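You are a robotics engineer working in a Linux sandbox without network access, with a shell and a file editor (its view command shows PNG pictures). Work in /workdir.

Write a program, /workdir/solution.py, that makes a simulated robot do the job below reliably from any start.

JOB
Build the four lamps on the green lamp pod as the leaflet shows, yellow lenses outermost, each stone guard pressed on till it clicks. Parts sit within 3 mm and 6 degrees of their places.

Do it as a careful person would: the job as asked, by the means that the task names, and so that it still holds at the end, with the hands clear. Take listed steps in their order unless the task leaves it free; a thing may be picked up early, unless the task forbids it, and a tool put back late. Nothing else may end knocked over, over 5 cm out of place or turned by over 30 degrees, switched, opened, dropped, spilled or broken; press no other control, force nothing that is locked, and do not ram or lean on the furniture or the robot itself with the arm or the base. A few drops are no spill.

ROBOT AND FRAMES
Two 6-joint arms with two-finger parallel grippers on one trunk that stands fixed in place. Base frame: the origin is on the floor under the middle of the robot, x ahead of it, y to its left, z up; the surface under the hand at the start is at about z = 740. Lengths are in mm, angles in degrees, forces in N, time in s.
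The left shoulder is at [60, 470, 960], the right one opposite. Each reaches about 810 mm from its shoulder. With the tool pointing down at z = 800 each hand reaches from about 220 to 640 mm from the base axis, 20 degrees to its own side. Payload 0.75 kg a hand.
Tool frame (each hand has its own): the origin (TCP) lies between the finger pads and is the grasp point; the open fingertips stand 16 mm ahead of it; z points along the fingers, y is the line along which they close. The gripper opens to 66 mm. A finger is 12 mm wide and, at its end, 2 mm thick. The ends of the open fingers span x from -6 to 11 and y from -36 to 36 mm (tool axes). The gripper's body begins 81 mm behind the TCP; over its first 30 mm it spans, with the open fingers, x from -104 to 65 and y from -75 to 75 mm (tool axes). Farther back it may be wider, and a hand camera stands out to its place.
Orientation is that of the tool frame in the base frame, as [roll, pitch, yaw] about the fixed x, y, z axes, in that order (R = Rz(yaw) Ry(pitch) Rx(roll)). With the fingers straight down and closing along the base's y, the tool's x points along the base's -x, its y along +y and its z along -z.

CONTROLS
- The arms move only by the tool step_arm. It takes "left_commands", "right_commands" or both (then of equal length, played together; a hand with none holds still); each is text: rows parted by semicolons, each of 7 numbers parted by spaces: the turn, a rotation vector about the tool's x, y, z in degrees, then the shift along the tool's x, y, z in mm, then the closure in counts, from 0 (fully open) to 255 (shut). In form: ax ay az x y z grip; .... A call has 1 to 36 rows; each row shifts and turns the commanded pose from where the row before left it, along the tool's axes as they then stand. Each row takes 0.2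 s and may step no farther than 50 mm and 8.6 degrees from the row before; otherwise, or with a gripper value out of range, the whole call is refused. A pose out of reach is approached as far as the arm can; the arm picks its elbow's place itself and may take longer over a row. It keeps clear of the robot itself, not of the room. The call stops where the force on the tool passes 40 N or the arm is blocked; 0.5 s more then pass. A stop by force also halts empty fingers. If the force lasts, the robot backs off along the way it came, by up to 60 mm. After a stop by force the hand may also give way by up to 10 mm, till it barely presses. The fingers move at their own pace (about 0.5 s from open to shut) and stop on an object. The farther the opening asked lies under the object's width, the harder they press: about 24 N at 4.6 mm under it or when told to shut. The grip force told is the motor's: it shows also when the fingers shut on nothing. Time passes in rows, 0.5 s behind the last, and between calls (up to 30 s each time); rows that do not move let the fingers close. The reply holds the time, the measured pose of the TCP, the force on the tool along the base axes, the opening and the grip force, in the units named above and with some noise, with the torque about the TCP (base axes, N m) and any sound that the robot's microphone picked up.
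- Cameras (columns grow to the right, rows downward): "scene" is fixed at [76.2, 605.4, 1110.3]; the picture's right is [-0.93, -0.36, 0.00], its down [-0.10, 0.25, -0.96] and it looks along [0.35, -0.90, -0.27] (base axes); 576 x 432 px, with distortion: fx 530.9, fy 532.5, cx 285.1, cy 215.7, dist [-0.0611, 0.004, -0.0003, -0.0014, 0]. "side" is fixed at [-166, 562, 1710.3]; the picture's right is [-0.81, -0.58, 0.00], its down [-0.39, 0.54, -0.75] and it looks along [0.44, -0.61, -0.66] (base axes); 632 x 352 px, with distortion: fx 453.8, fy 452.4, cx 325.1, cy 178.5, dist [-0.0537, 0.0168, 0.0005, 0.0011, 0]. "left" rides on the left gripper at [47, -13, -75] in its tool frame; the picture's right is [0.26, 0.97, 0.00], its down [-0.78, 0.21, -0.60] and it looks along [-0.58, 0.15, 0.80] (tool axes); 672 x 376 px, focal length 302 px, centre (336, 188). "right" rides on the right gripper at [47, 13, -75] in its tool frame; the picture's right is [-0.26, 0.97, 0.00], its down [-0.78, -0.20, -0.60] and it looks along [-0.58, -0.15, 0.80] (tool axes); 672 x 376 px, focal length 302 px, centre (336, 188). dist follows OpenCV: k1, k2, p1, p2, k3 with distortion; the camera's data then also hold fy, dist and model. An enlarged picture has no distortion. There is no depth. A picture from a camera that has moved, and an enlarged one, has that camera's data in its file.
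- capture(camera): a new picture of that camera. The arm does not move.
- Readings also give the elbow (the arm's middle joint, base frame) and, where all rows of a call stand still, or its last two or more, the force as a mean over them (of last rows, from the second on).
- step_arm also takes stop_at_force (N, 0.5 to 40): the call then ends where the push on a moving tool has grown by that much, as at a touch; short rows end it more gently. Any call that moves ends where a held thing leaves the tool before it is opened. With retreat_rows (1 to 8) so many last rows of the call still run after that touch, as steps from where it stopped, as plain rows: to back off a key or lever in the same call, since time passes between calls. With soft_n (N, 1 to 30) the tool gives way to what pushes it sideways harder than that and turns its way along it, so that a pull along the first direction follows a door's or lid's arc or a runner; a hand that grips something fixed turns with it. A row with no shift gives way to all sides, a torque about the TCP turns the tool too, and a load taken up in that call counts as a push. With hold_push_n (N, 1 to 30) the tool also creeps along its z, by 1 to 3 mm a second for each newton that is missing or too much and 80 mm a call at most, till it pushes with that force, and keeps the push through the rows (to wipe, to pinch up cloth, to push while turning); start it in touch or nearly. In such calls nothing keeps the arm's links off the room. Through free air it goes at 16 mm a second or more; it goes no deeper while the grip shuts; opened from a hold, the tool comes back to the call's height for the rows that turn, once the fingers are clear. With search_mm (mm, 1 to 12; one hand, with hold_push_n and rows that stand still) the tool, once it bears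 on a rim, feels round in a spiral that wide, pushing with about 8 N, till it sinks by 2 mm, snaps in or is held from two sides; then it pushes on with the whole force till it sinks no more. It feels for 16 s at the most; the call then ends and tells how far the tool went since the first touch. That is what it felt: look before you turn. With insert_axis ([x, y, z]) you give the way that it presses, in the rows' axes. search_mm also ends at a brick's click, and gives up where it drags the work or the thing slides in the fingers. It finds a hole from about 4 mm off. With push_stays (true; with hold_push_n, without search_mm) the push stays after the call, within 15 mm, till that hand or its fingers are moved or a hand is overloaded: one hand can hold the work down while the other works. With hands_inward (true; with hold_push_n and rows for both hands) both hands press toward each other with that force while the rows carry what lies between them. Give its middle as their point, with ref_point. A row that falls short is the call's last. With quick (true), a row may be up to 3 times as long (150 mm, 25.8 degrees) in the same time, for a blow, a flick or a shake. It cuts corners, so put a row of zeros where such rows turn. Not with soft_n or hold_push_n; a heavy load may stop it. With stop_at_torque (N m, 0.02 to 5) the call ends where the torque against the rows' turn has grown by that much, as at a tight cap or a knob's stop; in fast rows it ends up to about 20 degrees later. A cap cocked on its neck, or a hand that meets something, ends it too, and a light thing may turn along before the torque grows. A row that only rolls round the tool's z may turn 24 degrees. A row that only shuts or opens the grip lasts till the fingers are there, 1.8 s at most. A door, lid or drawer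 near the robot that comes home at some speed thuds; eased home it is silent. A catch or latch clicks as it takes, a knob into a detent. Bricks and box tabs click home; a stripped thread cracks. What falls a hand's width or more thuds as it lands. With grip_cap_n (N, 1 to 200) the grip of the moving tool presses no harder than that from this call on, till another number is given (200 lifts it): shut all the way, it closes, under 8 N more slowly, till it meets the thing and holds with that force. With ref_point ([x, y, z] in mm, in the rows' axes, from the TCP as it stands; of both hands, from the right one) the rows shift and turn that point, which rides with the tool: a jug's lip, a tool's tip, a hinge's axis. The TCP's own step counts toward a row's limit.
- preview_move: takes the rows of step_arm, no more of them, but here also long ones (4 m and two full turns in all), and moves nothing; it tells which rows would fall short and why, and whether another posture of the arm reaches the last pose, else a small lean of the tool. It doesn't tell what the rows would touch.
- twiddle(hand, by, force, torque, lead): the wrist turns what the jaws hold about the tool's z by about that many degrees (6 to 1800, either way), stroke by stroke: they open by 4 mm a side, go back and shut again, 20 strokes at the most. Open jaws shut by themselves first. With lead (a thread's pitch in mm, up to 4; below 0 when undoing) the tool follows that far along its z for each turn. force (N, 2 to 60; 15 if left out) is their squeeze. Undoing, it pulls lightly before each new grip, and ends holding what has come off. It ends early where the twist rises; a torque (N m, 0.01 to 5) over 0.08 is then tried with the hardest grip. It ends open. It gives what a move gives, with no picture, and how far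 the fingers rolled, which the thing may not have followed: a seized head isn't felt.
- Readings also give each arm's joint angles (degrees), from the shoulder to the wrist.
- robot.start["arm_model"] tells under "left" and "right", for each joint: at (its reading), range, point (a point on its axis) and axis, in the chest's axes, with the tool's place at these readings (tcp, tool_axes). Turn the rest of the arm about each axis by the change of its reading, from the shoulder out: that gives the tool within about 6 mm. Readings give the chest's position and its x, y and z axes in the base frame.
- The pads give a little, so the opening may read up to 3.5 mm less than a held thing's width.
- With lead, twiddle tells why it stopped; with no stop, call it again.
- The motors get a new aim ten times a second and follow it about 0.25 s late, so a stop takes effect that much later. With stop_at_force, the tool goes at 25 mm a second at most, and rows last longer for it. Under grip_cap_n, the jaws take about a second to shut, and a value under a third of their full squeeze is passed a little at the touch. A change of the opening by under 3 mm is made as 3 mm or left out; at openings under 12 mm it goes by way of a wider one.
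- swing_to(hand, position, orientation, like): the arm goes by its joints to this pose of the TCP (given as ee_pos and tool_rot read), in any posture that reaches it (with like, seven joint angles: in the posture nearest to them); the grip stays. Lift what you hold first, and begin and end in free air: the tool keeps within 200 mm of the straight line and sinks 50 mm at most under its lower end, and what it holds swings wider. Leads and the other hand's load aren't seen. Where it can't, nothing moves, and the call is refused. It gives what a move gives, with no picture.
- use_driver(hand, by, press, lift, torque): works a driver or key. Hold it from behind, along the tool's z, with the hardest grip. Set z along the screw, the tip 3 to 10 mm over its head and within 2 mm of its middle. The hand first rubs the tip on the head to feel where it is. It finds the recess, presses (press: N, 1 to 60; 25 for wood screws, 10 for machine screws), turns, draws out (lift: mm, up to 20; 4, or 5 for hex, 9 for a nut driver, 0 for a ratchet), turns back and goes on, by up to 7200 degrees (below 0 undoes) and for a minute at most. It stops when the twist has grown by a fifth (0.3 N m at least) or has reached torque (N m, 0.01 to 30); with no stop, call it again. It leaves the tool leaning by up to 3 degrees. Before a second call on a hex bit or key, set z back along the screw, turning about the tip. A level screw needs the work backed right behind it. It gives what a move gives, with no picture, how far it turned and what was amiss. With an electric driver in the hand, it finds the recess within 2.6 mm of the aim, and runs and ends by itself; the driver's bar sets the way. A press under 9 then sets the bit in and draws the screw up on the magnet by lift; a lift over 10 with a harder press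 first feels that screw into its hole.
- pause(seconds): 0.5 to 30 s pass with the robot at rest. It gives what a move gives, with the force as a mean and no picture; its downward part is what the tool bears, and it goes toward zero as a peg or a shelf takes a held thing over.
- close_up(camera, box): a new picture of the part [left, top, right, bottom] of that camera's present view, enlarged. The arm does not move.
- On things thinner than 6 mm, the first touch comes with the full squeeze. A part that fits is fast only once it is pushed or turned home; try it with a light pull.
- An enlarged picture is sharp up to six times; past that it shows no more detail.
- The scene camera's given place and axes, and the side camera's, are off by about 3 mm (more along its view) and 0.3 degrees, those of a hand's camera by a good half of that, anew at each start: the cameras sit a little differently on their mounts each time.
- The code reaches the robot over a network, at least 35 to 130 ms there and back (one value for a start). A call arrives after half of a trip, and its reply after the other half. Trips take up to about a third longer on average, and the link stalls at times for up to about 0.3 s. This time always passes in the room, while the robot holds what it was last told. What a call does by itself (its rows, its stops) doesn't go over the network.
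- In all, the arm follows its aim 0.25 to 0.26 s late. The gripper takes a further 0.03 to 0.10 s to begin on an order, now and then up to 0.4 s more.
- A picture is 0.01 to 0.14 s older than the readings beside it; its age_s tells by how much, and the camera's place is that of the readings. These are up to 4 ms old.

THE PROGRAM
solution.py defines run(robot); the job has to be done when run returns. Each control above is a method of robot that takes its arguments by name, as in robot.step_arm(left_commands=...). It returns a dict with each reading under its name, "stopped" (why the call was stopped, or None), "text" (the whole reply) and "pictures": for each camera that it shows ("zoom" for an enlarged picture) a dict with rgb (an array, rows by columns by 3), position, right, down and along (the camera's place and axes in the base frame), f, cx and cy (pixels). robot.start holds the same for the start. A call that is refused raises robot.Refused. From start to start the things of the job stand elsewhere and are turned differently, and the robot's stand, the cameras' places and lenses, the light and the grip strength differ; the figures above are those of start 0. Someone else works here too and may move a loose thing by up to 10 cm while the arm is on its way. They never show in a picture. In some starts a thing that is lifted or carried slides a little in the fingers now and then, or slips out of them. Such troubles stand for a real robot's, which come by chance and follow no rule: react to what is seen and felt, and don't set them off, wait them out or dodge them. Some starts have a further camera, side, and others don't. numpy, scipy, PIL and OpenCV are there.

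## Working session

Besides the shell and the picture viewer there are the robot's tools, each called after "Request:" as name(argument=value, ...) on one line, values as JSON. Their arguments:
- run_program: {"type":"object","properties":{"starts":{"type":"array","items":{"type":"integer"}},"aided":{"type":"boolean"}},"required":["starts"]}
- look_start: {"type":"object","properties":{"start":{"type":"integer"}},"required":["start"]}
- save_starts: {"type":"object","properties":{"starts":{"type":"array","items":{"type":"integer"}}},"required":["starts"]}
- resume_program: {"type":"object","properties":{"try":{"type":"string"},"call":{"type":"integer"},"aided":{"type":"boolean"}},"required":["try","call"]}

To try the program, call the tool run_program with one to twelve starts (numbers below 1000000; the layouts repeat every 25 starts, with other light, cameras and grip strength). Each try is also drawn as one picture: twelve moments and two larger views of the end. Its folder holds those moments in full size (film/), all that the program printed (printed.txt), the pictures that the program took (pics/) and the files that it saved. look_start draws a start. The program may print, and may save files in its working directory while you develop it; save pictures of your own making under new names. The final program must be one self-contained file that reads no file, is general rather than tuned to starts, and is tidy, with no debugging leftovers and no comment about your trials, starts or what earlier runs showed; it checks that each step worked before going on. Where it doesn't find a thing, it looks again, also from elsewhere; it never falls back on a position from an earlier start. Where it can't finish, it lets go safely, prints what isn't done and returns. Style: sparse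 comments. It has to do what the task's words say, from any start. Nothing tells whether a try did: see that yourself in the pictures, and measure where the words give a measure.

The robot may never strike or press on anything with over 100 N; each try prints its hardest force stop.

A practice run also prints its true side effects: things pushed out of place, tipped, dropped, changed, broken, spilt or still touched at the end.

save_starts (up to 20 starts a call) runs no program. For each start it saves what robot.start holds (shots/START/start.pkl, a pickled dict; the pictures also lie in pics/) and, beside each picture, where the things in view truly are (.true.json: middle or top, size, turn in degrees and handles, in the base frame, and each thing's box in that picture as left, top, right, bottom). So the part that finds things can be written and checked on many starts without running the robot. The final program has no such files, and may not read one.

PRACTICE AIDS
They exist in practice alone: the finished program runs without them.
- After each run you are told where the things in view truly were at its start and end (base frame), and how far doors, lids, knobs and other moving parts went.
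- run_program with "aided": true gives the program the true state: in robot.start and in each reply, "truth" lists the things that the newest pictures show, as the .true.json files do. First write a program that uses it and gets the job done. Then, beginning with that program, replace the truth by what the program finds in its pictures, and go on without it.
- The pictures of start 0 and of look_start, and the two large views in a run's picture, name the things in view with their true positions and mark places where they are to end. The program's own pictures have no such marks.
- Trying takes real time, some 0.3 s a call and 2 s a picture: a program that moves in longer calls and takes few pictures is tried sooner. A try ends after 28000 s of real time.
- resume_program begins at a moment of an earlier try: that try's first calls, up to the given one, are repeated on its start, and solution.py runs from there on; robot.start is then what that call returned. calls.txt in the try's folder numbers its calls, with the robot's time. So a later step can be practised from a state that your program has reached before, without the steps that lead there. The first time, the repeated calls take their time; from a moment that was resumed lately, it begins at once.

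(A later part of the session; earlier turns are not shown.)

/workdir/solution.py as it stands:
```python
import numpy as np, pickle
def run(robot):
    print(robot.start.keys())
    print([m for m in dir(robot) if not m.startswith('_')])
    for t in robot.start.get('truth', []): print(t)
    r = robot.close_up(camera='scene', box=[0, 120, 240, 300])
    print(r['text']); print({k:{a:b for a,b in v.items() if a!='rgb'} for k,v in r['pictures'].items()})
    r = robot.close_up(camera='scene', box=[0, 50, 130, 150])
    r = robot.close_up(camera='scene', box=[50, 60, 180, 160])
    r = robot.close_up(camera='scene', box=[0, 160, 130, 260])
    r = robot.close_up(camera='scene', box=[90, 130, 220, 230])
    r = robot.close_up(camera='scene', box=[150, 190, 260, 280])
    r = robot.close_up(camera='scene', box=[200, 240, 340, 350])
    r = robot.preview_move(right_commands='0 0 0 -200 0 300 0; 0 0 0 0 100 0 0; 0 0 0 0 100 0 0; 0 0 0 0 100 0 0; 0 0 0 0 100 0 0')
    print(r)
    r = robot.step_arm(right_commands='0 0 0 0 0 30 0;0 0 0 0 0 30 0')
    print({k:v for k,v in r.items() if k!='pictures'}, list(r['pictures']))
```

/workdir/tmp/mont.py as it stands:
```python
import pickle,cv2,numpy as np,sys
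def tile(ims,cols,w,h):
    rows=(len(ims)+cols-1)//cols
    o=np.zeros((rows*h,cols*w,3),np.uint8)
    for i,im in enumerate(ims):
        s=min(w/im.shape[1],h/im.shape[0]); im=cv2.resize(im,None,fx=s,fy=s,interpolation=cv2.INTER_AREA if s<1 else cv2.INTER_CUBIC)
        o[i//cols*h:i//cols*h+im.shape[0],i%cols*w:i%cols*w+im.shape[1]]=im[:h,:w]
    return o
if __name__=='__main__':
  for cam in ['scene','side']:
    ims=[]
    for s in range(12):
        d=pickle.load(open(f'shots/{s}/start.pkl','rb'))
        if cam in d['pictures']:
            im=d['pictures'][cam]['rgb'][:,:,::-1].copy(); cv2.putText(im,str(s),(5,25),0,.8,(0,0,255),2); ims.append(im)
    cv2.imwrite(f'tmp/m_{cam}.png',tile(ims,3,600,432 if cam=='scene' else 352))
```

View /workdir/tmp/a.png

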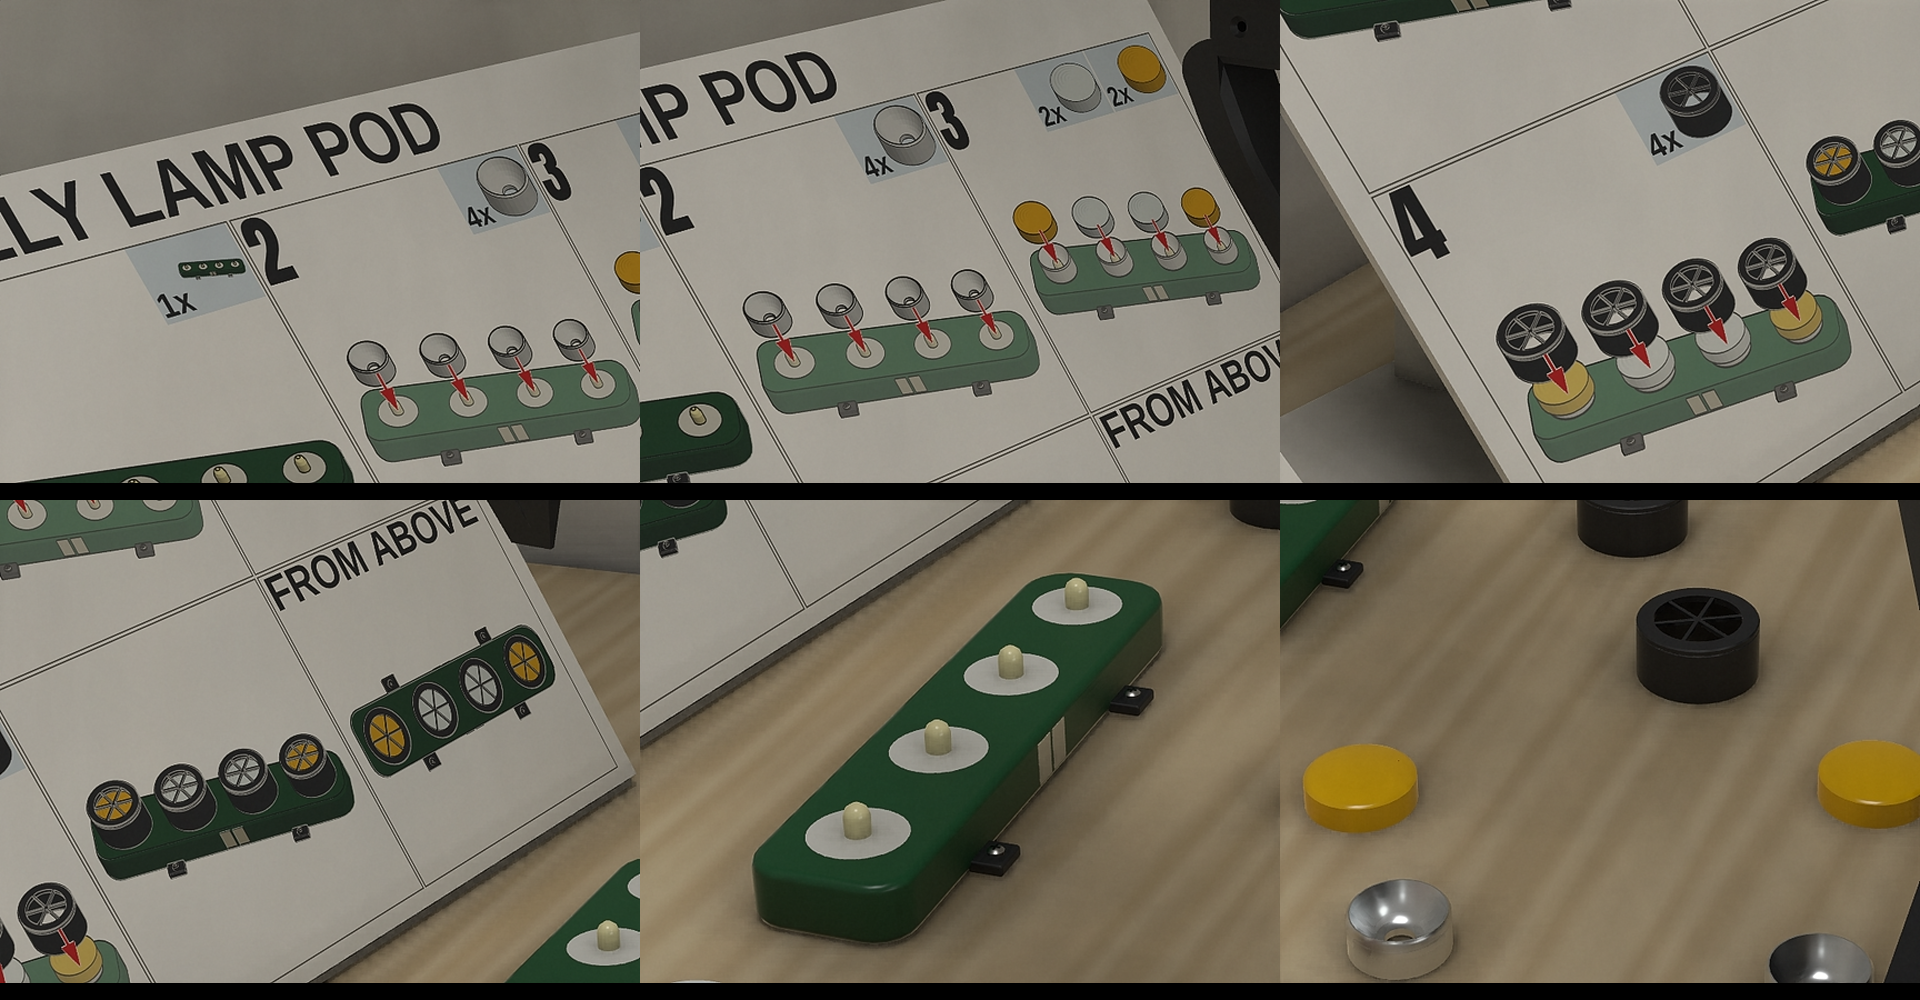

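```bash
cd /workdir; mkdir -p dev; cat > dev/base0.py <<'E'
import numpy as np, pickle, cv2
from scipy.spatial.transform import Rotation as Rot
np.set_printoptions(precision=2, suppress=True, linewidth=200)
SH = {'right': np.array([60., -470, 960]), 'left': np.array([60., 470, 960])}
def attitude(az, lean):
    return (Rot.from_euler('z', az, degrees=True) * Rot.from_euler('y', 180 - lean, degrees=True)).as_matrix()
class Arm:
    def __init__(s, robot, side, log):
        s.robot, s.side, s.log = robot, side, log
        s.read(robot.start); s.cp, s.cR = s.p.copy(), s.R.copy(); s.grip = 0
    def read(s, r):
        s.r = r; k = s.side
        s.p = np.array(r[k + '_ee_pos'], float); s.R = Rot.from_euler('xyz', r[k + '_tool_rot'], degrees=True).as_matrix()
        s.f = np.array(r[k + '_force']); s.w = r[k + '_width']; s.q = np.array(r[k + '_joint angles'])
    def go(s, p, R=None, step=30, hold=0, grip=None, **kw):
        R = s.cR if R is None else R
        if grip is not None: s.grip = grip
        rv = Rot.from_matrix(s.cR.T @ R).as_rotvec(degrees=True); d = np.array(p, float) - s.cp
        n = int(max(1, np.ceil(np.linalg.norm(d) / step), np.ceil(np.linalg.norm(rv) / 7)))
        rows = []; Rk = s.cR
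        for i in range(n):
            rows.append([*(rv / n), *(Rk.T @ d / n), s.grip]); Rk = Rk @ Rot.from_rotvec(rv / n, degrees=True).as_matrix()
        rows += [[0] * 6 + [s.grip]] * hold
        txt = ';'.join(' '.join('%.3f' % v for v in r[:6]) + ' %d' % r[6] for r in rows)
        r = s.robot.step_arm(**{s.side + '_commands': txt}, **kw)
        s.cp, s.cR = np.array(p, float), R; s.read(r)
        s.log.append(('move', s.side, s.cp.copy(), s.cR.copy(), r))
        return r
    def show(s, tag=''):
        extra = {k: v for k, v in s.r.items() if not (k.startswith(('left_', 'right_', 'chest', 'right joints', 'left joints')) or k in ('text', 'truth', 'pictures', 'time')) and v is not None}
        print(tag, 't', s.r['time'], 'cmd', s.cp, 'err', s.p - s.cp, 'rot', Rot.from_matrix(s.R @ s.cR.T).as_rotvec(degrees=True), 'f', s.f, 'w', s.w, 'q', s.q, extra)
    def snap(s, cam=None):
        r = s.robot.capture(camera=cam or s.side); s.log.append(('pic', cam or s.side, s.cp.copy(), s.cR.copy(), r)); return r
E
cat dev/base0.py > solution.py; cat >> solution.py <<'E'
def run(robot):
    log = [('start', None, None, None, robot.start)]
    R, L = Arm(robot, 'right', log), Arm(robot, 'left', log)
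    try:
        L.go([350, 330, 1000]); L.show('left')
        for i in range(3): R.go(R.cp); R.show('zero')
        T = np.array([515., -134, 760]); az = np.degrees(np.arctan2(T[1] + 470, T[0] - 60))
        R.go(T + [-60, -40, 200], attitude(az, 0)); R.show('hi'); R.snap()
        R.go(T + [0, 0, 110], attitude(az, 15)); R.show('hi'); R.snap()
        for i in range(3): R.go(R.cp); R.show('zero')
        R.go(T + [0, 0, 70]); R.show('lo'); R.snap()
        Ra = attitude(az, 0)
        for ax, name in ((-Ra[:, 0], 'rad'), (Ra[:, 1], 'tan'), (np.array([0, 0, 1.]), 'z')):
            for sg in [1] * 8 + [-1] * 16 + [1] * 8:
                p0 = R.p
                R.go(R.cp + sg * ax * 1.5); R.show(name + ' %5.2f' % ((R.p - p0) @ ax))
            R.snap()
        R.go(T + [0, 0, 50]); R.show('lo'); R.snap()
        R.go(R.cp, grip=128, hold=3); R.show('g128'); R.snap()
        R.go(R.cp, grip=255, hold=3); R.show('g255'); R.snap()
        for c in ('scene', 'side'): R.snap(c)
    finally:
        pickle.dump(log, open('log.pkl', 'wb'))
E
```

```text
(no output)
```

Request:
run_program(starts=[4])

```text
start 4: the program ran to its end; ended at 90 s after 120 calls; force stops 0; side effects: none; picture: runs/005_start4/film.png
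truly, at the start (base frame, mm): reflector middle [382.0, 39.0, 746.0], turned 91.0 degrees; yellow lamp lens middle [503.0, -363.0, 746.0], turned 85.0 degrees; reflector middle [336.0, -185.0, 746.0], turned 91.0 degrees; white lamp lens middle [254.0, -165.0, 746.0], turned -104.0 degrees; reflector middle [313.0, 82.0, 746.0], turned -53.0 degrees; white lamp lens middle [351.0, -41.0, 746.0], turned -151.0 degrees; reflector middle [357.0, -390.0, 746.0], turned -179.0 degrees; yellow lamp lens middle [436.0, -6.0, 746.0], turned 171.0 degrees; stone guard middle [406.0, -134.0, 750.0], turned -66.0 degrees; stone guard middle [374.0, -303.0, 750.0], turned -12.0 degrees; stone guard middle [436.0, -224.0, 750.0], turned 84.0 degrees; stone guard middle [300.0, -413.0, 750.0], turned -94.0 degrees; red terminal middle [417.0, 145.0, 767.0], turned -90.0 degrees; black terminal middle [463.0, 145.0, 767.0], turned -90.0 degrees; lamp pod middle [515.0, -160.0, 755.0], turned -90.0 degrees; terminal board middle [462.0, 145.0, 746.0], turned -90.0 degrees
truly, at the end (base frame, mm): reflector middle [382.0, 39.0, 746.0], turned 91.0 degrees; yellow lamp lens middle [503.0, -363.0, 746.0], turned 85.0 degrees; reflector middle [336.0, -185.0, 746.0], turned 91.0 degrees; white lamp lens middle [254.0, -165.0, 746.0], turned -104.0 degrees; reflector middle [313.0, 82.0, 746.0], turned -53.0 degrees; white lamp lens middle [351.0, -41.0, 746.0], turned -151.0 degrees; reflector middle [357.0, -390.0, 746.0], turned -179.0 degrees; yellow lamp lens middle [436.0, -6.0, 746.0], turned 171.0 degrees; stone guard middle [406.0, -134.0, 750.0], turned -66.0 degrees; stone guard middle [374.0, -303.0, 750.0], turned -12.0 degrees; stone guard middle [436.0, -224.0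, 750.0], turned 84.0 degrees; stone guard middle [300.0, -413.0, 750.0], turned -94.0 degrees; lamp pod middle [515.0, -160.0, 755.0], turned -90.0 degrees; leaflet middle [730.0, -163.0, 873.0], turned -106.0 degrees; green cell middle [405.0, 315.0, 759.0], turned -90.0 degrees; green cell middle [405.0, 361.0, 759.0], turned -90.0 degrees
f [-0.1 -0.4  3. ] w 66.0 q [36.2 41.2  0.  73.5 -0.2 50.2 -0.1] {}
z -1.60 t 76.4 cmd [ 515. -134.  824.] err [ 2.9 -1.5  2.4] rot [-0.04 -0.28 -0.1 ] f [1.6 0.2 3.6] w 66.0 q [36.2 41.3  0.  73.7 -0.2 49.8 -0.1] {}
z -0.30 t 77.1 cmd [ 515.  -134.   822.5] err [ 2.8 -1.5  3.6] rot [-0.04 -0.28 -0.1 ] f [1.3 0.2 2.4] w 66.0 q [36.2 41.3  0.  73.8 -0.2 49.7 -0.1] {}
z -2.00 t 77.9 cmd [ 515. -134.  821.] err [ 2.6 -1.6  3.1] rot [-0.04 -0.28 -0.1 ] f [ 2.  -0.1  2.8] w 66.0 q [36.2 41.5  0.  74.  -0.2 49.4 -0.1] {}
z -3.10 t 78.6 cmd [ 515.  -134.   819.5] err [ 1.6 -2.1  1.5] rot [-0.21 -0.03 -0.1 ] f [-1.6 -1.   2.2] w 66.0 q [36.2 41.7  0.  74.  -0.2 49.4 -0.1] {}
z -2.10 t 79.4 cmd [ 515. -134.  818.] err [ 1.9 -2.   0.9] rot [-0.21 -0.03 -0.1 ] f [-0.8 -2.4  2.8] w 66.0 q [36.2 42.   0.  74.  -0.2 49.2 -0.1] {}
z -0.10 t 80.1 cmd [ 515.  -134.   819.5] err [ 1.9 -2.  -0.7] rot [-0.21 -0.03 -0.1 ] f [-2.6 -2.8  1.8] w 66.0 q [36.2 42.   0.  74.  -0.2 49.2 -0.1] {}
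z  0.00 t 80.9 cmd [ 515. -134.  821.] err [ 1.4 -2.4 -2.2] rot [-0.33  0.13 -0.1 ] f [-1.6 -2.1  0.1] w 66.0 q [36.2 42.   0.  74.  -0.2 49.4 -0.1] {}
z -0.20 t 81.6 cmd [ 515.  -134.   822.5] err [ 1.1 -2.6 -3.9] rot [-0.39  0.21 -0.1 ] f [-3.2 -2.3  0.4] w 66.0 q [36.2 42.   0.  74.  -0.2 49.5 -0.1] {}
z  0.00 t 82.4 cmd [ 515. -134.  824.] err [ 0.7 -2.7 -5.4] rot [-0.51  0.37 -0.1 ] f [-1.8 -1.4 -1.1] w 66.0 q [36.2 42.   0.  74.  -0.2 49.7 -0.1] {}
z -0.40 t 83.1 cmd [ 515.  -134.   825.5] err [-0.2 -3.4 -7.3] rot [-0.69  0.61 -0.09] f [-0.3 -0.6 -1.7] w 66.0 q [36.2 42.   0.  74.  -0.2 50.  -0.1] {}
z -0.10 t 83.9 cmd [ 515. -134.  827.] err [-0.7 -3.7 -8.9] rot [-0.75  0.69 -0.09] f [-2.2 -2.1 -1.8] w 66.0 q [36.2 42.   0.  73.9 -0.2 50.2 -0.1] {}
z  0.10 t 84.7 cmd [ 515.  -134.   828.5] err [ -0.7  -3.7 -10.3] rot [-0.81  0.77 -0.09] f [ 0.5  0.  -2.4] w 66.0 q [36.2 42.   0.  73.9 -0.2 50.2 -0.1] {}
z -0.30 t 85.4 cmd [ 515. -134.  830.] err [ -1.6  -4.6 -12.1] rot [-0.99  1.01 -0.09] f [-1.8 -1.6 -3.1] w 66.0 q [36.2 42.   0.  73.9 -0.2 50.6 -0.1] {}
lo t 86.2 cmd [ 515. -134.  810.] err [ 2.9 -0.9  3.5] rot [-0.1 -0.2  0. ] f [0.5 0.8 1.9] w 66.0 q [36.2 42.6  0.  73.9 -0.2 48.4 -0.1] {}
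g128 t 87.8 cmd [ 515. -134.  810.] err [ 1.1 -2.   0.2] rot [-0.51  0.37 -0.1 ] f [-5.7 -3.5  2.1] w 33.0 q [36.2 43.   0.  73.9 -0.2 48.8 -0.1] {}
g255 t 89.5 cmd [ 515. -134.  810.] err [ 1.6 -1.6  0.3] rot [-0.39  0.21 -0.1 ] f [-2.2 -1.8  1. ] w 0.0 q [36.2 43.   0.  73.9 -0.2 48.6 -0.1] {}
```

```bash
cd /workdir; d=$(ls -d runs/* | tail -1); ls $d $d/pics; cut -c1-200 $d/printed.txt
```

```text
runs/005_start4:
calls.txt
film
film.png
log.pkl
pics
printed.txt
solution.py

runs/005_start4/pics:
000_left.json
000_left.png
000_right.json
000_right.png
000_scene.json
000_scene.png
000_side.json
000_side.png
007_right.json
007_right.png
009_right.json
009_right.png
015_right.json
015_right.png
052_right.json
052_right.png
090_right.json
090_right.png
128_right.json
128_right.png
130_right.json
130_right.png
132_right.json
132_right.png
134_right.json
134_right.png
135_scene.json
135_scene.png
136_side.json
136_side.png
left t 3.3 cmd [ 350.  330. 1000.] err [ 0.1 -1.4 -1.4] rot [-0.9   0.6   0.11] f [ 7.1 -5.5  1.8] w 66.0 q [ 26.   -4.7   0.  107.3   0.1  78.7  25.6] {}
zero t 4.0 cmd [ 285.1 -367.   984.9] err [-0.2 -0.2 -0.1] rot [ 0.  -0.1 -0.1] f [0.9 0.5 0.8] w 66.0 q [ 24.5 -18.6   0.  123.8   0.1  75.6  24.3] {}
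zero t 4.8 cmd [ 285.1 -367.   984.9] err [-0.2 -0.3 -0.1] rot [ 0.  -0.1 -0.1] f [1.3 0.7 0.9] w 66.0 q [ 24.5 -18.6   0.  123.8   0.1  75.6  24.3] {}
zero t 5.5 cmd [ 285.1 -367.   984.9] err [-0.2 -0.3 -0.1] rot [ 0.  -0.1 -0.1] f [1.4 0.9 0.4] w 66.0 q [ 24.5 -18.6   0.  123.9   0.1  75.6  24.3] {}
hi t 7.9 cmd [ 455. -174.  960.] err [-1.4 -3.5 -1.4] rot [-0.2   0.1  -0.84] f [-7.9 -6.5 -1.6] w 66.0 q [36.6 28.1  0.  69.2 -0.1 83.   1. ] {}
hi t 9.3 cmd [ 515. -134.  870.] err [0.8 1.2 4.6] rot [-0.31 -0.23 -0.05] f [1.5 1.1 2.7] w 66.0 q [36.7 37.6  0.  70.6 -0.5 56.8  0.4] {}
zero t 10.1 cmd [ 515. -134.  870.] err [0.5 1.7 2.1] rot [-0.17 -0.25 -0.12] f [1.9 1.9 2.7] w 66.0 q [36.7 37.8  0.  70.9 -0.4 56.3  0.4] {}
zero t 10.9 cmd [ 515. -134.  870.] err [0.4 1.6 1.9] rot [-0.17 -0.25 -0.12] f [1.1 2.2 2.4] w 66.0 q [36.7 37.8  0.  70.9 -0.4 56.3  0.4] {}
zero t 11.6 cmd [ 515. -134.  870.] err [0.4 1.5 1.7] rot [-0.17 -0.25 -0.12] f [0.3 1.1 1.9] w 66.0 q [36.7 37.8  0.  70.9 -0.4 56.3  0.4] {}
lo t 12.6 cmd [ 515. -134.  830.] err [0.3 1.5 4.4] rot [-0.04 -0.28 -0.1 ] f [-0.3  1.5  2.7] w 66.0 q [36.6 40.6  0.  73.4 -0.4 50.9  0.4] {}
rad -1.22 t 13.4 cmd [ 516.21 -133.11  830.  ] err [-1.91 -0.09  0.5 ] rot [-0.27  0.05 -0.1 ] f [-7.3 -3.9  1.3] w 66.0 q [36.6 41.   0.  73.5 -0.4 50.9  0.4] {}
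rad  0.06 t 14.2 cmd [ 517.41 -132.22  830.  ] err [-3.11 -0.88 -1.1 ] rot [-0.39  0.21 -0.1 ] f [-9.3 -5.8  1.4] w 66.0 q [36.6 41.2  0.  73.3 -0.4 51.   0.4] {}
rad  1.52 t 14.9 cmd [ 518.62 -131.33  830.  ] err [-3.02 -0.97 -0.7 ] rot [-0.39  0.21 -0.1 ] f [-8.7 -6.3  1.5] w 66.0 q [36.6 41.4  0.  72.7 -0.4 51.3  0.4] {}
rad  1.94 t 15.7 cmd [ 519.83 -130.44  830.  ] err [-2.63 -0.76 -1.9 ] rot [-0.39  0.21 -0.1 ] f [-8.6 -6.   1.4] w 66.0 q [36.6 41.9  0.  72.  -0.4 51.5  0.4] {}
rad  1.94 t 16.4 cmd [ 521.03 -129.54  830.  ] err [-2.23 -0.56 -1.3 ] rot [-0.39  0.21 -0.1 ] f [-8.8 -6.   1.4] w 66.0 q [36.6 42.3  0.  71.3 -0.4 51.9  0.4] {}
rad  1.08 t 17.2 cmd [ 522.24 -128.65  830.  ] err [-2.54 -0.85 -1.2 ] rot [-0.39  0.21 -0.1 ] f [-9.5 -6.1  0.5] w 66.0 q [36.6 42.5  0.  70.9 -0.4 52.1  0.4] {}
rad  1.52 t 17.9 cmd [ 523.45 -127.76  830.  ] err [-2.45 -0.94 -1.5 ] rot [-0.39  0.21 -0.1 ] f [-9.2 -6.2  0.4] w 66.0 q [36.6 42.8  0.  70.3 -0.4 52.3  0.4] {}
rad  1.48 t 18.6 cmd [ 524.65 -126.87  830.  ] err [-2.55 -0.83 -1.8 ] rot [-0.39  0.21 -0.1 ] f [-9.6 -5.4  0.2] w 66.0 q [36.6 43.1  0.  69.7 -0.3 52.6  0.3] {}
rad  0.16 t 19.4 cmd [ 523.45 -127.76  830.  ] err [-1.15  0.06 -1.7 ] rot [-0.39  0.21 -0.1 ] f [-1.6 -1.8  1.7] w 66.0 q [36.6 43.1  0.  69.7 -0.3 52.6  0.3] {}
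rad -0.72 t 20.2 cmd [ 522.24 -128.65  830.  ] err [-0.54  0.55 -3.7 ] rot [-0.39  0.21 -0.1 ] f [4.8 3.7 0.6] w 66.0 q [36.6 43.1  0.  70.2 -0.3 52.2  0.3] {}
rad -1.68 t 20.9 cmd [ 521.03 -129.54  830.  ] err [-0.53  0.24 -5.6 ] rot [-0.51  0.37 -0.1 ] f [ 5.2  5.3 -0.1] w 66.0 q [36.6 43.1  0.  70.5 -0.3 52.   0.3] {}
rad -1.42 t 21.7 cmd [ 519.83 -130.44  830.  ] err [-0.73  0.64 -8.1 ] rot [-0.63  0.53 -0.09] f [ 7.   4.9 -0.8] w 66.0 q [36.6 43.1  0.  71.1 -0.3 51.6  0.3] {}
rad -1.74 t 22.4 cmd [ 518.62 -131.33  830.  ] err [-0.72  0.23 -9.6 ] rot [-0.75  0.69 -0.09] f [ 7.7  6.3 -2. ] w 66.0 q [36.6 43.1  0.  71.4 -0.3 51.6  0.3] {}
rad -2.40 t 23.2 cmd [ 517.41 -132.22  830.  ] err [ -1.31  -0.48 -12.8 ] rot [-0.99  1.01 -0.09] f [ 9.7  8.9 -2.7] w 66.0 q [36.6 43.1  0.  72.  -0.3 51.3  0.3] {}
rad -1.38 t 23.9 cmd [ 516.21 -133.11  830.  ] err [ -1.31  -0.29 -13.  ] rot [-0.99  1.01 -0.09] f [ 9.3  9.3 -3.6] w 66.0 q [36.6 42.9  0.  72.4 -0.3 51.1  0.3] {}
rad -1.12 t 24.7 cmd [ 515. -134.  830.] err [ -0.9  -0.2 -12.9] rot [-0.99  1.01 -0.09] f [10.3  6.9 -2.7] w 66.0 q [36.6 42.6  0.  72.9 -0.3 50.9  0.3] {}
rad -1.86 t 25.4 cmd [ 513.79 -134.89  830.  ] err [ -1.19  -0.41 -13.3 ] rot [-0.99  1.01 -0.09] f [10.   8.2 -2.5] w 66.0 q [36.6 42.3  0.  73.5 -0.3 50.6  0.3] {}
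rad -1.64 t 26.3 cmd [ 512.59 -135.78  830.  ] err [ -1.29  -0.52 -12.4 ] rot [-0.99  1.01 -0.09] f [ 9.   7.9 -3. ] w 66.0 q [36.6 41.9  0.  74.1 -0.3 50.4  0.3] {}
rad -0.98 t 27.1 cmd [ 511.38 -136.67  830.  ] err [ -0.78  -0.33 -12.1 ] rot [-0.93  0.93 -0.09] f [ 9.7  7.8 -2.4] w 66.0 q [36.6 41.7  0.  74.5 -0.3 50.1  0.3] {}
rad -1.70 t 27.8 cmd [ 510.17 -137.56  830.  ] err [ -0.87  -0.54 -11.7 ] rot [-0.93  0.93 -0.09] f [ 8.8  7.9 -2.5] w 66.0 q [36.6 41.3  0.  75.2 -0.3 49.9  0.3] {}
rad -2.24 t 28.6 cmd [ 508.97 -138.46  830.  ] err [ -1.57  -0.84 -12.2 ] rot [-0.93  0.93 -0.09] f [ 9.1  7.3 -3.2] w 66.0 q [36.6 40.9  0.  75.9 -0.3 49.5  0.3] {}
rad -1.26 t 29.3 cmd [ 507.76 -139.35  830.  ] err [ -1.26  -0.85 -12.5 ] rot [-0.93  0.93 -0.09] f [ 9.8  7.7 -3.9] w 66.0 q [36.5 40.8  0.  76.4 -0.3 49.2  0.3] {}
rad -1.14 t 30.1 cmd [ 506.55 -140.24  830.  ] err [ -0.95  -0.66 -13.  ] rot [-0.93  0.93 -0.09] f [ 9.1  7.5 -4. ] w 66.0 q [36.5 40.6  0.  76.8 -0.3 49.   0.3] {}
rad -1.22 t 30.9 cmd [ 505.35 -141.13  830.  ] err [ -0.75  -0.47 -13.1 ] rot [-0.99  1.01 -0.09] f [ 8.3  7.7 -4.3] w 66.0 q [36.5 40.4  0.  77.2 -0.3 48.8  0.3] {}
rad -0.14 t 31.6 cmd [ 506.55 -140.24  830.  ] err [ -2.05  -1.46 -12.6 ] rot [-0.93  0.93 -0.09] f [ 4.5  3.9 -2.7] w 66.0 q [36.5 40.3  0.  77.3 -0.3 48.8  0.3] {}
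rad -0.42 t 32.4 cmd [ 507.76 -139.35  830.  ] err [ -3.56  -2.65 -12.4 ] rot [-0.99  1.01 -0.09] f [-1.8 -0.7 -3. ] w 66.0 q [36.5 40.3  0.  77.2 -0.3 49.   0.2] {}
rad  1.74 t 33.1 cmd [ 508.97 -138.46  830.  ] err [ -3.27  -2.64 -10.  ] rot [-0.93  0.93 -0.09] f [-3.6 -2.4 -1.2] w 66.0 q [36.5 40.3  0.  76.8 -0.3 49.3  0.2] {}
rad  2.58 t 33.9 cmd [ 510.17 -137.56  830.  ] err [-2.37 -2.04 -7.4 ] rot [-0.69  0.61 -0.09] f [-6.2 -4.7 -0.4] w 66.0 q [36.5 40.3  0.  76.2 -0.3 49.4  0.2] {}
rad  1.76 t 34.6 cmd [ 511.38 -136.67  830.  ] err [-2.28 -1.73 -5.1 ] rot [-0.57  0.45 -0.1 ] f [-6.6 -4.4  0.9] w 66.0 q [36.5 40.3  0.  75.8 -0.3 49.7  0.2] {}
rad  1.94 t 35.4 cmd [ 512.59 -135.78  830.  ] err [-1.89 -1.52 -2.7 ] rot [-0.45  0.29 -0.1 ] f [-8.8 -5.8  0.8] w 66.0 q [36.5 40.3  0.  75.3 -0.3 49.9  0.2] {}
rad  1.72 t 36.1 cmd [ 513.79 -134.89  830.  ] err [-1.69 -1.41 -2.5 ] rot [-0.39  0.21 -0.1 ] f [-8.1 -5.9  1.4] w 66.0 q [36.5 40.6  0.  74.7 -0.3 50.2  0.2] {}
rad  1.18 t 36.9 cmd [ 515. -134.  830.] err [-1.8 -1.8 -1.7] rot [-0.39  0.21 -0.1 ] f [-7.9 -5.1  0.3] w 66.0 q [36.5 40.8  0.  74.2 -0.3 50.5  0.2] {}
tan  0.00 t 37.7 cmd [ 514.11 -132.79  830.  ] err [-0.51 -2.71 -1.5 ] rot [-0.39  0.21 -0.1 ] f [-8.5 -6.8  0.6] w 66.0 q [36.5 40.8  0.  74.  -0.3 50.6  0.2] {}
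tan -0.06 t 38.4 cmd [ 513.22 -131.59  830.  ] err [ 0.48 -3.91 -1.5 ] rot [-0.39  0.21 -0.1 ] f [-7.8 -6.3  0.3] w 66.0 q [36.5 40.8  0.  74.  -0.3 50.6  0.2] {}
tan  0.04 t 39.2 cmd [ 512.33 -130.38  830.  ] err [ 1.57 -4.92 -1.5 ] rot [-0.47  0.15 -0.12] f [-7.8 -7.4  1.8] w 66.0 q [36.5 40.9  0.  73.9 -0.4 50.7  0.3] {}
tan  1.84 t 40.0 cmd [ 511.44 -129.17  830.  ] err [ 1.26 -4.73 -1.6 ] rot [-0.53  0.23 -0.12] f [-6.6 -5.6  1.2] w 66.0 q [36.7 40.9  0.  73.9 -0.4 50.7  0.6] {}
tan  0.64 t 40.7 cmd [ 510.54 -127.97  830.  ] err [ 1.76 -5.43 -1.7 ] rot [-0.53  0.23 -0.12] f [-4.5 -4.1  1. ] w 66.0 q [36.8 40.9  0.  73.9 -0.5 50.7  0.7] {}
tan  1.92 t 41.5 cmd [ 509.65 -126.76  830.  ] err [ 1.45 -5.14 -1.9 ] rot [-0.53  0.23 -0.12] f [-6.6 -5.6  1.4] w 66.0 q [37.  41.   0.  73.9 -0.6 50.7  0.9] {}
tan  1.34 t 42.2 cmd [ 508.76 -125.55  830.  ] err [ 1.84 -5.05 -2.4 ] rot [-0.53  0.23 -0.12] f [-6.4 -6.1  1.6] w 66.0 q [37.2 41.   0.  73.9 -0.6 50.7  1.1] {}
tan  1.84 t 43.0 cmd [ 507.87 -124.35  830.  ] err [ 1.53 -4.85 -2.2 ] rot [-0.53  0.23 -0.12] f [-6.5 -6.2  1.6] w 66.0 q [37.4 41.   0.  73.8 -0.7 50.7  1.3] {}
tan  0.02 t 43.7 cmd [ 508.76 -125.55  830.  ] err [ 0.74 -3.55 -2.2 ] rot [-0.53  0.23 -0.12] f [-4.6 -3.7  0.8] w 66.0 q [37.4 41.   0.  73.8 -0.7 50.7  1.3] {}
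tan  0.06 t 44.5 cmd [ 509.65 -126.76  830.  ] err [-0.25 -2.34 -2.2 ] rot [-0.53  0.23 -0.12] f [-5.2 -4.3  0.9] w 66.0 q [37.4 41.   0.  73.8 -0.7 50.7  1.3] {}
tan  0.02 t 45.2 cmd [ 510.54 -127.97  830.  ] err [-1.04 -1.03 -2.2 ] rot [-0.53  0.23 -0.12] f [-8.3 -5.7  1.5] w 66.0 q [37.4 41.   0.  73.8 -0.7 50.7  1.3] {}
tan  0.08 t 46.0 cmd [ 511.44 -129.17  830.  ] err [-1.94  0.27 -2.2 ] rot [-0.53  0.23 -0.02] f [-5.3 -3.7  1.4] w 66.0 q [37.4 41.1  0.  73.7 -0.6 50.7  1.2] {}
tan -0.98 t 46.7 cmd [ 512.33 -130.38  830.  ] err [-2.13  0.78 -2.2 ] rot [-0.53  0.23  0.08] f [-4.  -1.6  0.9] w 66.0 q [37.3 41.1  0.  73.7 -0.6 50.7  1. ] {}
tan -1.46 t 47.5 cmd [ 513.22 -131.59  830.  ] err [-2.32  0.69 -2.3 ] rot [-0.53  0.23 -0.02] f [-8.1 -5.5 -0.1] w 66.0 q [37.1 41.1  0.  73.7 -0.5 50.8  0.8] {}
tan -0.92 t 48.2 cmd [ 514.11 -132.79  830.  ] err [-2.61  1.19 -2.1 ] rot [-0.45  0.29  0.  ] f [-6.5 -3.2  0.4] w 66.0 q [37.  41.1  0.  73.7 -0.5 50.8  0.7] {}
tan -1.28 t 49.0 cmd [ 515. -134.  830.] err [-2.7  1.4 -2.2] rot [-0.45  0.29  0.  ] f [-6.5 -4.3  0.5] w 66.0 q [36.8 41.1  0.  73.7 -0.4 50.8  0.5] {}
tan -2.18 t 49.7 cmd [ 515.89 -135.21  830.  ] err [-2.09  1.01 -2.  ] rot [-0.45  0.29  0.  ] f [-5.  -3.2  0.9] w 66.0 q [36.6 41.1  0.  73.7 -0.3 50.8  0.3] {}
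tan -1.40 t 50.5 cmd [ 516.78 -136.41  830.  ] err [-1.98  1.21 -2.1 ] rot [-0.39  0.21  0.  ] f [-1.   0.8  2. ] w 66.0 q [36.4 41.1  0.  73.7 -0.2 50.7  0. ] {}
tan -1.36 t 51.2 cmd [ 517.67 -137.62  830.  ] err [-2.07  1.32 -2.  ] rot [-0.39  0.21  0.  ] f [-3.6 -1.1  0.7] w 66.0 q [36.3 41.1  0.  73.6 -0.2 50.7 -0.2] {}
tan -2.14 t 52.0 cmd [ 518.56 -138.83  830.  ] err [-1.66  0.83 -2.  ] rot [-0.39  0.21  0.  ] f [-3.5 -1.5  0. ] w 66.0 q [36.  41.1  0.  73.6 -0.1 50.7 -0.5] {}
tan -1.80 t 52.7 cmd [ 519.46 -140.03  830.  ] err [-1.56  0.53 -2.  ] rot [-0.39  0.21  0.  ] f [-2.4 -1.9  0.2] w 66.0 q [35.9 41.1  0.  73.6  0.  50.7 -0.7] {}
tan -1.40 t 53.5 cmd [ 520.35 -141.24  830.  ] err [-1.45  0.74 -2.3 ] rot [-0.39  0.21  0.  ] f [-3.3 -1.8  1.5] w 66.0 q [35.7 41.1  0.  73.6  0.  50.7 -0.9] {}
tan -0.80 t 54.2 cmd [ 521.24 -142.45  830.  ] err [-1.94  1.25 -2.2 ] rot [-0.39  0.21  0.  ] f [-4.3 -2.4  0.4] w 66.0 q [35.6 41.1  0.  73.6  0.1 50.7 -1. ] {}
tan -1.66 t 55.0 cmd [ 522.13 -143.65  830.  ] err [-1.93  1.05 -2.  ] rot [-0.39  0.21  0.  ] f [-2.4 -1.2  0.9] w 66.0 q [35.4 41.1  0.  73.6  0.1 50.7 -1.2] {}
tan -0.06 t 55.9 cmd [ 521.24 -142.45  830.  ] err [-0.94 -0.15 -2.  ] rot [-0.39  0.21  0.  ] f [-2.6 -1.1  0.7] w 66.0 q [35.4 41.1  0.  73.6  0.1 50.7 -1.2] {}
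tan -0.08 t 56.7 cmd [ 520.35 -141.24  830.  ] err [-0.05 -1.46 -2.  ] rot [-0.39  0.21  0.  ] f [-0.7 -0.6  0.8] w 66.0 q [35.4 41.2  0.  73.6  0.1 50.7 -1.2] {}
tan -0.00 t 57.4 cmd [ 519.46 -140.03  830.  ] err [ 0.84 -2.67 -2.1 ] rot [-0.39  0.21  0.  ] f [-1.5 -1.7  0.7] w 66.0 q [35.4 41.2  0.  73.6  0.1 50.7 -1.2] {}
tan -0.16 t 58.2 cmd [ 518.56 -138.83  830.  ] err [ 1.74 -4.07 -2.1 ] rot [-0.39  0.21 -0.1 ] f [-4.4 -4.1  0.6] w 66.0 q [35.4 41.2  0.  73.6  0.  50.7 -1. ] {}
tan  0.94 t 58.9 cmd [ 517.67 -137.62  830.  ] err [ 2.13 -4.48 -2.1 ] rot [-0.39  0.21 -0.1 ] f [-0.5 -1.4  0.7] w 66.0 q [35.5 41.2  0.  73.6  0.  50.7 -0.9] {}
tan  2.24 t 59.7 cmd [ 516.78 -136.41  830.  ] err [ 1.82 -3.79 -2.5 ] rot [-0.39  0.21 -0.1 ] f [-1.6 -2.6  1.6] w 66.0 q [35.7 41.2  0.  73.6 -0.1 50.7 -0.6] {}
tan  0.82 t 60.5 cmd [ 515.89 -135.21  830.  ] err [ 2.41 -4.19 -2.3 ] rot [-0.39  0.21 -0.1 ] f [-0.4 -0.9  1.1] w 66.0 q [35.8 41.2  0.  73.6 -0.1 50.7 -0.5] {}
tan  1.14 t 61.2 cmd [ 515. -134.  830.] err [ 2.6 -4.5 -2.2] rot [-0.39  0.21 -0.1 ] f [-0.7 -2.3  1. ] w 66.0 q [36.  41.2  0.  73.6 -0.2 50.7 -0.3] {}
z -0.10 t 62.0 cmd [ 515.  -134.   831.5] err [ 2.4 -4.5 -3.8] rot [-0.45  0.29 -0.1 ] f [-0.6 -1.3 -0.1] w 66.0 q [36.  41.2  0.  73.6 -0.2 50.7 -0.3] {}
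z -0.40 t 62.8 cmd [ 515. -134.  833.] err [ 1.2 -4.5 -5.7] rot [-0.57  0.45 -0.2 ] f [-4.3 -4.9 -1.1] w 66.0 q [36.1 41.2  0.  73.6 -0.2 51.  -0.2] {}
z  0.00 t 63.5 cmd [ 515.  -134.   834.5] err [ 0.5 -4.8 -7.2] rot [-0.69  0.61 -0.19] f [-3.9 -4.2 -1.4] w 66.0 q [36.1 41.2  0.  73.6 -0.2 51.2 -0.1] {}
z  0.70 t 64.3 cmd [ 515. -134.  836.] err [ 0.4 -4.8 -8. ] rot [-0.75  0.69 -0.19] f [-4.4 -4.1 -1.6] w 66.0 q [36.1 41.2  0.  73.4 -0.2 51.5 -0.1] {}
z  0.10 t 65.0 cmd [ 515.  -134.   837.5] err [ 0.4 -4.8 -9.4] rot [-0.81  0.77 -0.09] f [ 1.9 -0.5 -1.3] w 66.0 q [36.1 41.2  0.  73.4 -0.2 51.5 -0.1] {}
z  0.00 t 65.8 cmd [ 515. -134.  839.] err [  0.   -4.9 -10.9] rot [-0.87  0.85 -0.09] f [ 0.6  1.2 -2.4] w 66.0 q [36.1 41.2  0.  73.4 -0.2 51.7 -0.1] {}
z  0.00 t 66.6 cmd [ 515.  -134.   840.5] err [ -0.3  -5.1 -12.4] rot [-0.93  0.93 -0.09] f [-0.7 -1.3 -3.5] w 66.0 q [36.1 41.2  0.  73.4 -0.2 51.9 -0.1] {}
z  0.20 t 67.3 cmd [ 515. -134.  842.] err [ -0.5  -5.2 -13.7] rot [-0.99  1.01 -0.09] f [ 0.2 -0.4 -4.4] w 66.0 q [36.1 41.2  0.  73.3 -0.2 52.  -0.1] {}
z  0.20 t 68.1 cmd [ 515.  -134.   840.5] err [ -0.5  -5.  -12. ] rot [-0.99  1.01 -0.09] f [-1.8 -2.4 -3. ] w 66.0 q [36.1 41.1  0.  73.3 -0.2 52.  -0.1] {}
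z  0.20 t 68.8 cmd [ 515. -134.  839.] err [ -0.5  -4.8 -10.3] rot [-0.93  0.93 -0.09] f [-3.  -3.3 -1.6] w 66.0 q [36.1 41.1  0.  73.3 -0.2 52.  -0.1] {}
z  0.40 t 69.6 cmd [ 515.  -134.   837.5] err [ 0.3 -4.2 -8.4] rot [-0.75  0.69 -0.09] f [ 0.7 -0.1 -0.4] w 66.0 q [36.1 41.1  0.  73.3 -0.2 51.7 -0.1] {}
z  0.20 t 70.3 cmd [ 515. -134.  836.] err [ 0.7 -3.8 -6.7] rot [-0.69  0.61 -0.09] f [ 2.4  0.8 -0.6] w 66.0 q [36.2 41.1  0.  73.3 -0.2 51.5 -0.1] {}
z -0.10 t 71.1 cmd [ 515.  -134.   834.5] err [ 1.3 -3.4 -5.3] rot [-0.57  0.45 -0.1 ] f [-0.3  0.3 -0.2] w 66.0 q [36.2 41.1  0.  73.3 -0.2 51.3 -0.1] {}
z  0.60 t 71.8 cmd [ 515. -134.  833.] err [ 1.9 -2.7 -3.2] rot [-0.39  0.21 -0.1 ] f [1.9 0.5 1.4] w 66.0 q [36.2 41.1  0.  73.3 -0.2 51.1 -0.1] {}
z -0.10 t 72.6 cmd [ 515.  -134.   831.5] err [ 1.9 -2.7 -1.8] rot [-0.39  0.21 -0.1 ] f [-1.8 -2.5  1.2] w 66.0 q [36.2 41.1  0.  73.3 -0.2 51.1 -0.1] {}
z  0.10 t 73.3 cmd [ 515. -134.  830.] err [ 2.9 -2.  -0.2] rot [-0.21 -0.03 -0.1 ] f [2.8 1.  3.1] w 66.0 q [36.2 41.1  0.  73.3 -0.2 50.7 -0.1] {}
z  0.00 t 74.1 cmd [ 515.  -134.   828.5] err [ 3.3 -1.6  1.3] rot [-0.1 -0.2 -0.1] f [0.7 0.7 3.2] w 66.0 q [36.2 41.1  0.  73.3 -0.2 50.5 -0.1] {}
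z -1.00 t 74.8 cmd [ 515. -134.  827.] err [ 2.8 -1.9  1.8] rot [-0.1 -0.2 -0.1] f [-0.2 -0.9  2.7] w 66.0 q [36.2 41.1  0.  73.5 -0.2 50.3 -0.1] {}
z -0.80 t 75.6 cmd [ 515.  -134.   825.5] err [ 3.  -1.7  2.5] rot [-0.1 -0.2 -0.1] f [-0.1 -0.4  3. ] w 66.0 q [36.2 41.2  0.  73.5 -0.2 50.2 -0.1] {}
z -1.60 t 76.4 cmd [ 515. -134.  824.] err [ 2.9 -1.5  2.4] rot [-0.04 -0.28 -0.1 ] f [1.6 0.2 3.6] w 66.0 q [36.2 41.3  0.  73.7 -0.2 49.8 -0.1] {}
z -0.30 t 77.1 cmd [ 515.  -134.   822.5] err [ 2.8 -1.5  3.6] rot [-0.04 -0.28 -0.1 ] f [1.3 0.2 2.4] w 66.0 q [36.2 41.3  0.  73.8 -0.2 49.7 -0.1] {}
z -2.00 t 77.9 cmd [ 515. -134.  821.] err [ 2.6 -1.6  3.1] rot [-0.04 -0.28 -0.1 ] f [ 2.  -0.1  2.8] w 66.0 q [36.2 41.5  0.  74.  -0.2 49.4 -0.1] {}
z -3.10 t 78.6 cmd [ 515.  -134.   819.5] err [ 1.6 -2.1  1.5] rot [-0.21 -0.03 -0.1 ] f [-1.6 -1.   2.2] w 66.0 q [36.2 41.7  0.  74.  -0.2 49.4 -0.1] {}
z -2.10 t 79.4 cmd [ 515. -134.  818.] err [ 1.9 -2.   0.9] rot [-0.21 -0.03 -0.1 ] f [-0.8 -2.4  2.8] w 66.0 q [36.2 42.   0.  74.  -0.2 49.2 -0.1] {}
z -0.10 t 80.1 cmd [ 515.  -134.   819.5] err [ 1.9 -2.  -0.7] rot [-0.21 -0.03 -0.1 ] f [-2.6 -2.8  1.8] w 66.0 q [36.2 42.   0.  74.  -0.2 49.2 -0.1] {}
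z  0.00 t 80.9 cmd [ 515. -134.  821.] err [ 1.4 -2.4 -2.2] rot [-0.33  0.13 -0.1 ] f [-1.6 -2.1  0.1] w 66.0 q [36.2 42.   0.  74.  -0.2 49.4 -0.1] {}
z -0.20 t 81.6 cmd [ 515.  -134.   822.5] err [ 1.1 -2.6 -3.9] rot [-0.39  0.21 -0.1 ] f [-3.2 -2.3  0.4] w 66.0 q [36.2 42.   0.  74.  -0.2 49.5 -0.1] {}
z  0.00 t 82.4 cmd [ 515. -134.  824.] err [ 0.7 -2.7 -5.4] rot [-0.51  0.37 -0.1 ] f [-1.8 -1.4 -1.1] w 66.0 q [36.2 42.   0.  74.  -0.2 49.7 -0.1] {}
z -0.40 t 83.1 cmd [ 515.  -134.   825.5] err [-0.2 -3.4 -7.3] rot [-0.69  0.61 -0.09] f [-0.3 -0.6 -1.7] w 66.0 q [36.2 42.   0.  74.  -0.2 50.  -0.1] {}
z -0.10 t 83.9 cmd [ 515. -134.  827.] err [-0.7 -3.7 -8.9] rot [-0.75  0.69 -0.09] f [-2.2 -2.1 -1.8] w 66.0 q [36.2 42.   0.  73.9 -0.2 50.2 -0.1] {}
z  0.10 t 84.7 cmd [ 515.  -134.   828.5] err [ -0.7  -3.7 -10.3] rot [-0.81  0.77 -0.09] f [ 0.5  0.  -2.4] w 66.0 q [36.2 42.   0.  73.9 -0.2 50.2 -0.1] {}
z -0.30 t 85.4 cmd [ 515. -134.  830.] err [ -1.6  -4.6 -12.1] rot [-0.99  1.01 -0.09] f [-1.8 -1.6 -3.1] w 66.0 q [36.2 42.   0.  73.9 -0.2 50.6 -0.1] {}
lo t 86.2 cmd [ 515. -134.  810.] err [ 2.9 -0.9  3.5] rot [-0.1 -0.2  0. ] f [0.5 0.8 1.9] w 66.0 q [36.2 42.6  0.  73.9 -0.2 48.4 -0.1] {}
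g128 t 87.8 cmd [ 515. -134.  810.] err [ 1.1 -2.   0.2] rot [-0.51  0.37 -0.1 ] f [-5.7 -3.5  2.1] w 33.0 q [36.2 43.   0.  73.9 -0.2 48.8 -0.1] {}
g255 t 89.5 cmd [ 515. -134.  810.] err [ 1.6 -1.6  0.3] rot [-0.39  0.21 -0.1 ] f [-2.2 -1.8  1. ] w 0.0 q [36.2 43.   0.  73.9 -0.2 48.6 -0.1] {}
```

```bash
cd /workdir; python3 - <<'E'
import sys,glob,cv2
sys.path.insert(0,'tmp')
from mont import tile
d='runs/005_start4/pics/'
fs=[d+n+'.png' for n in ['007_right','009_right','015_right','130_right','132_right','134_right']]
cv2.imwrite('tmp/a.png',tile([cv2.imread(f) for f in fs],2,900,504))
cv2.imwrite('tmp/b.png',tile([cv2.imread(d+'135_scene.png'),cv2.imread(d+'136_side.png')],2,800,600))
E
```

```text
(no output)
```

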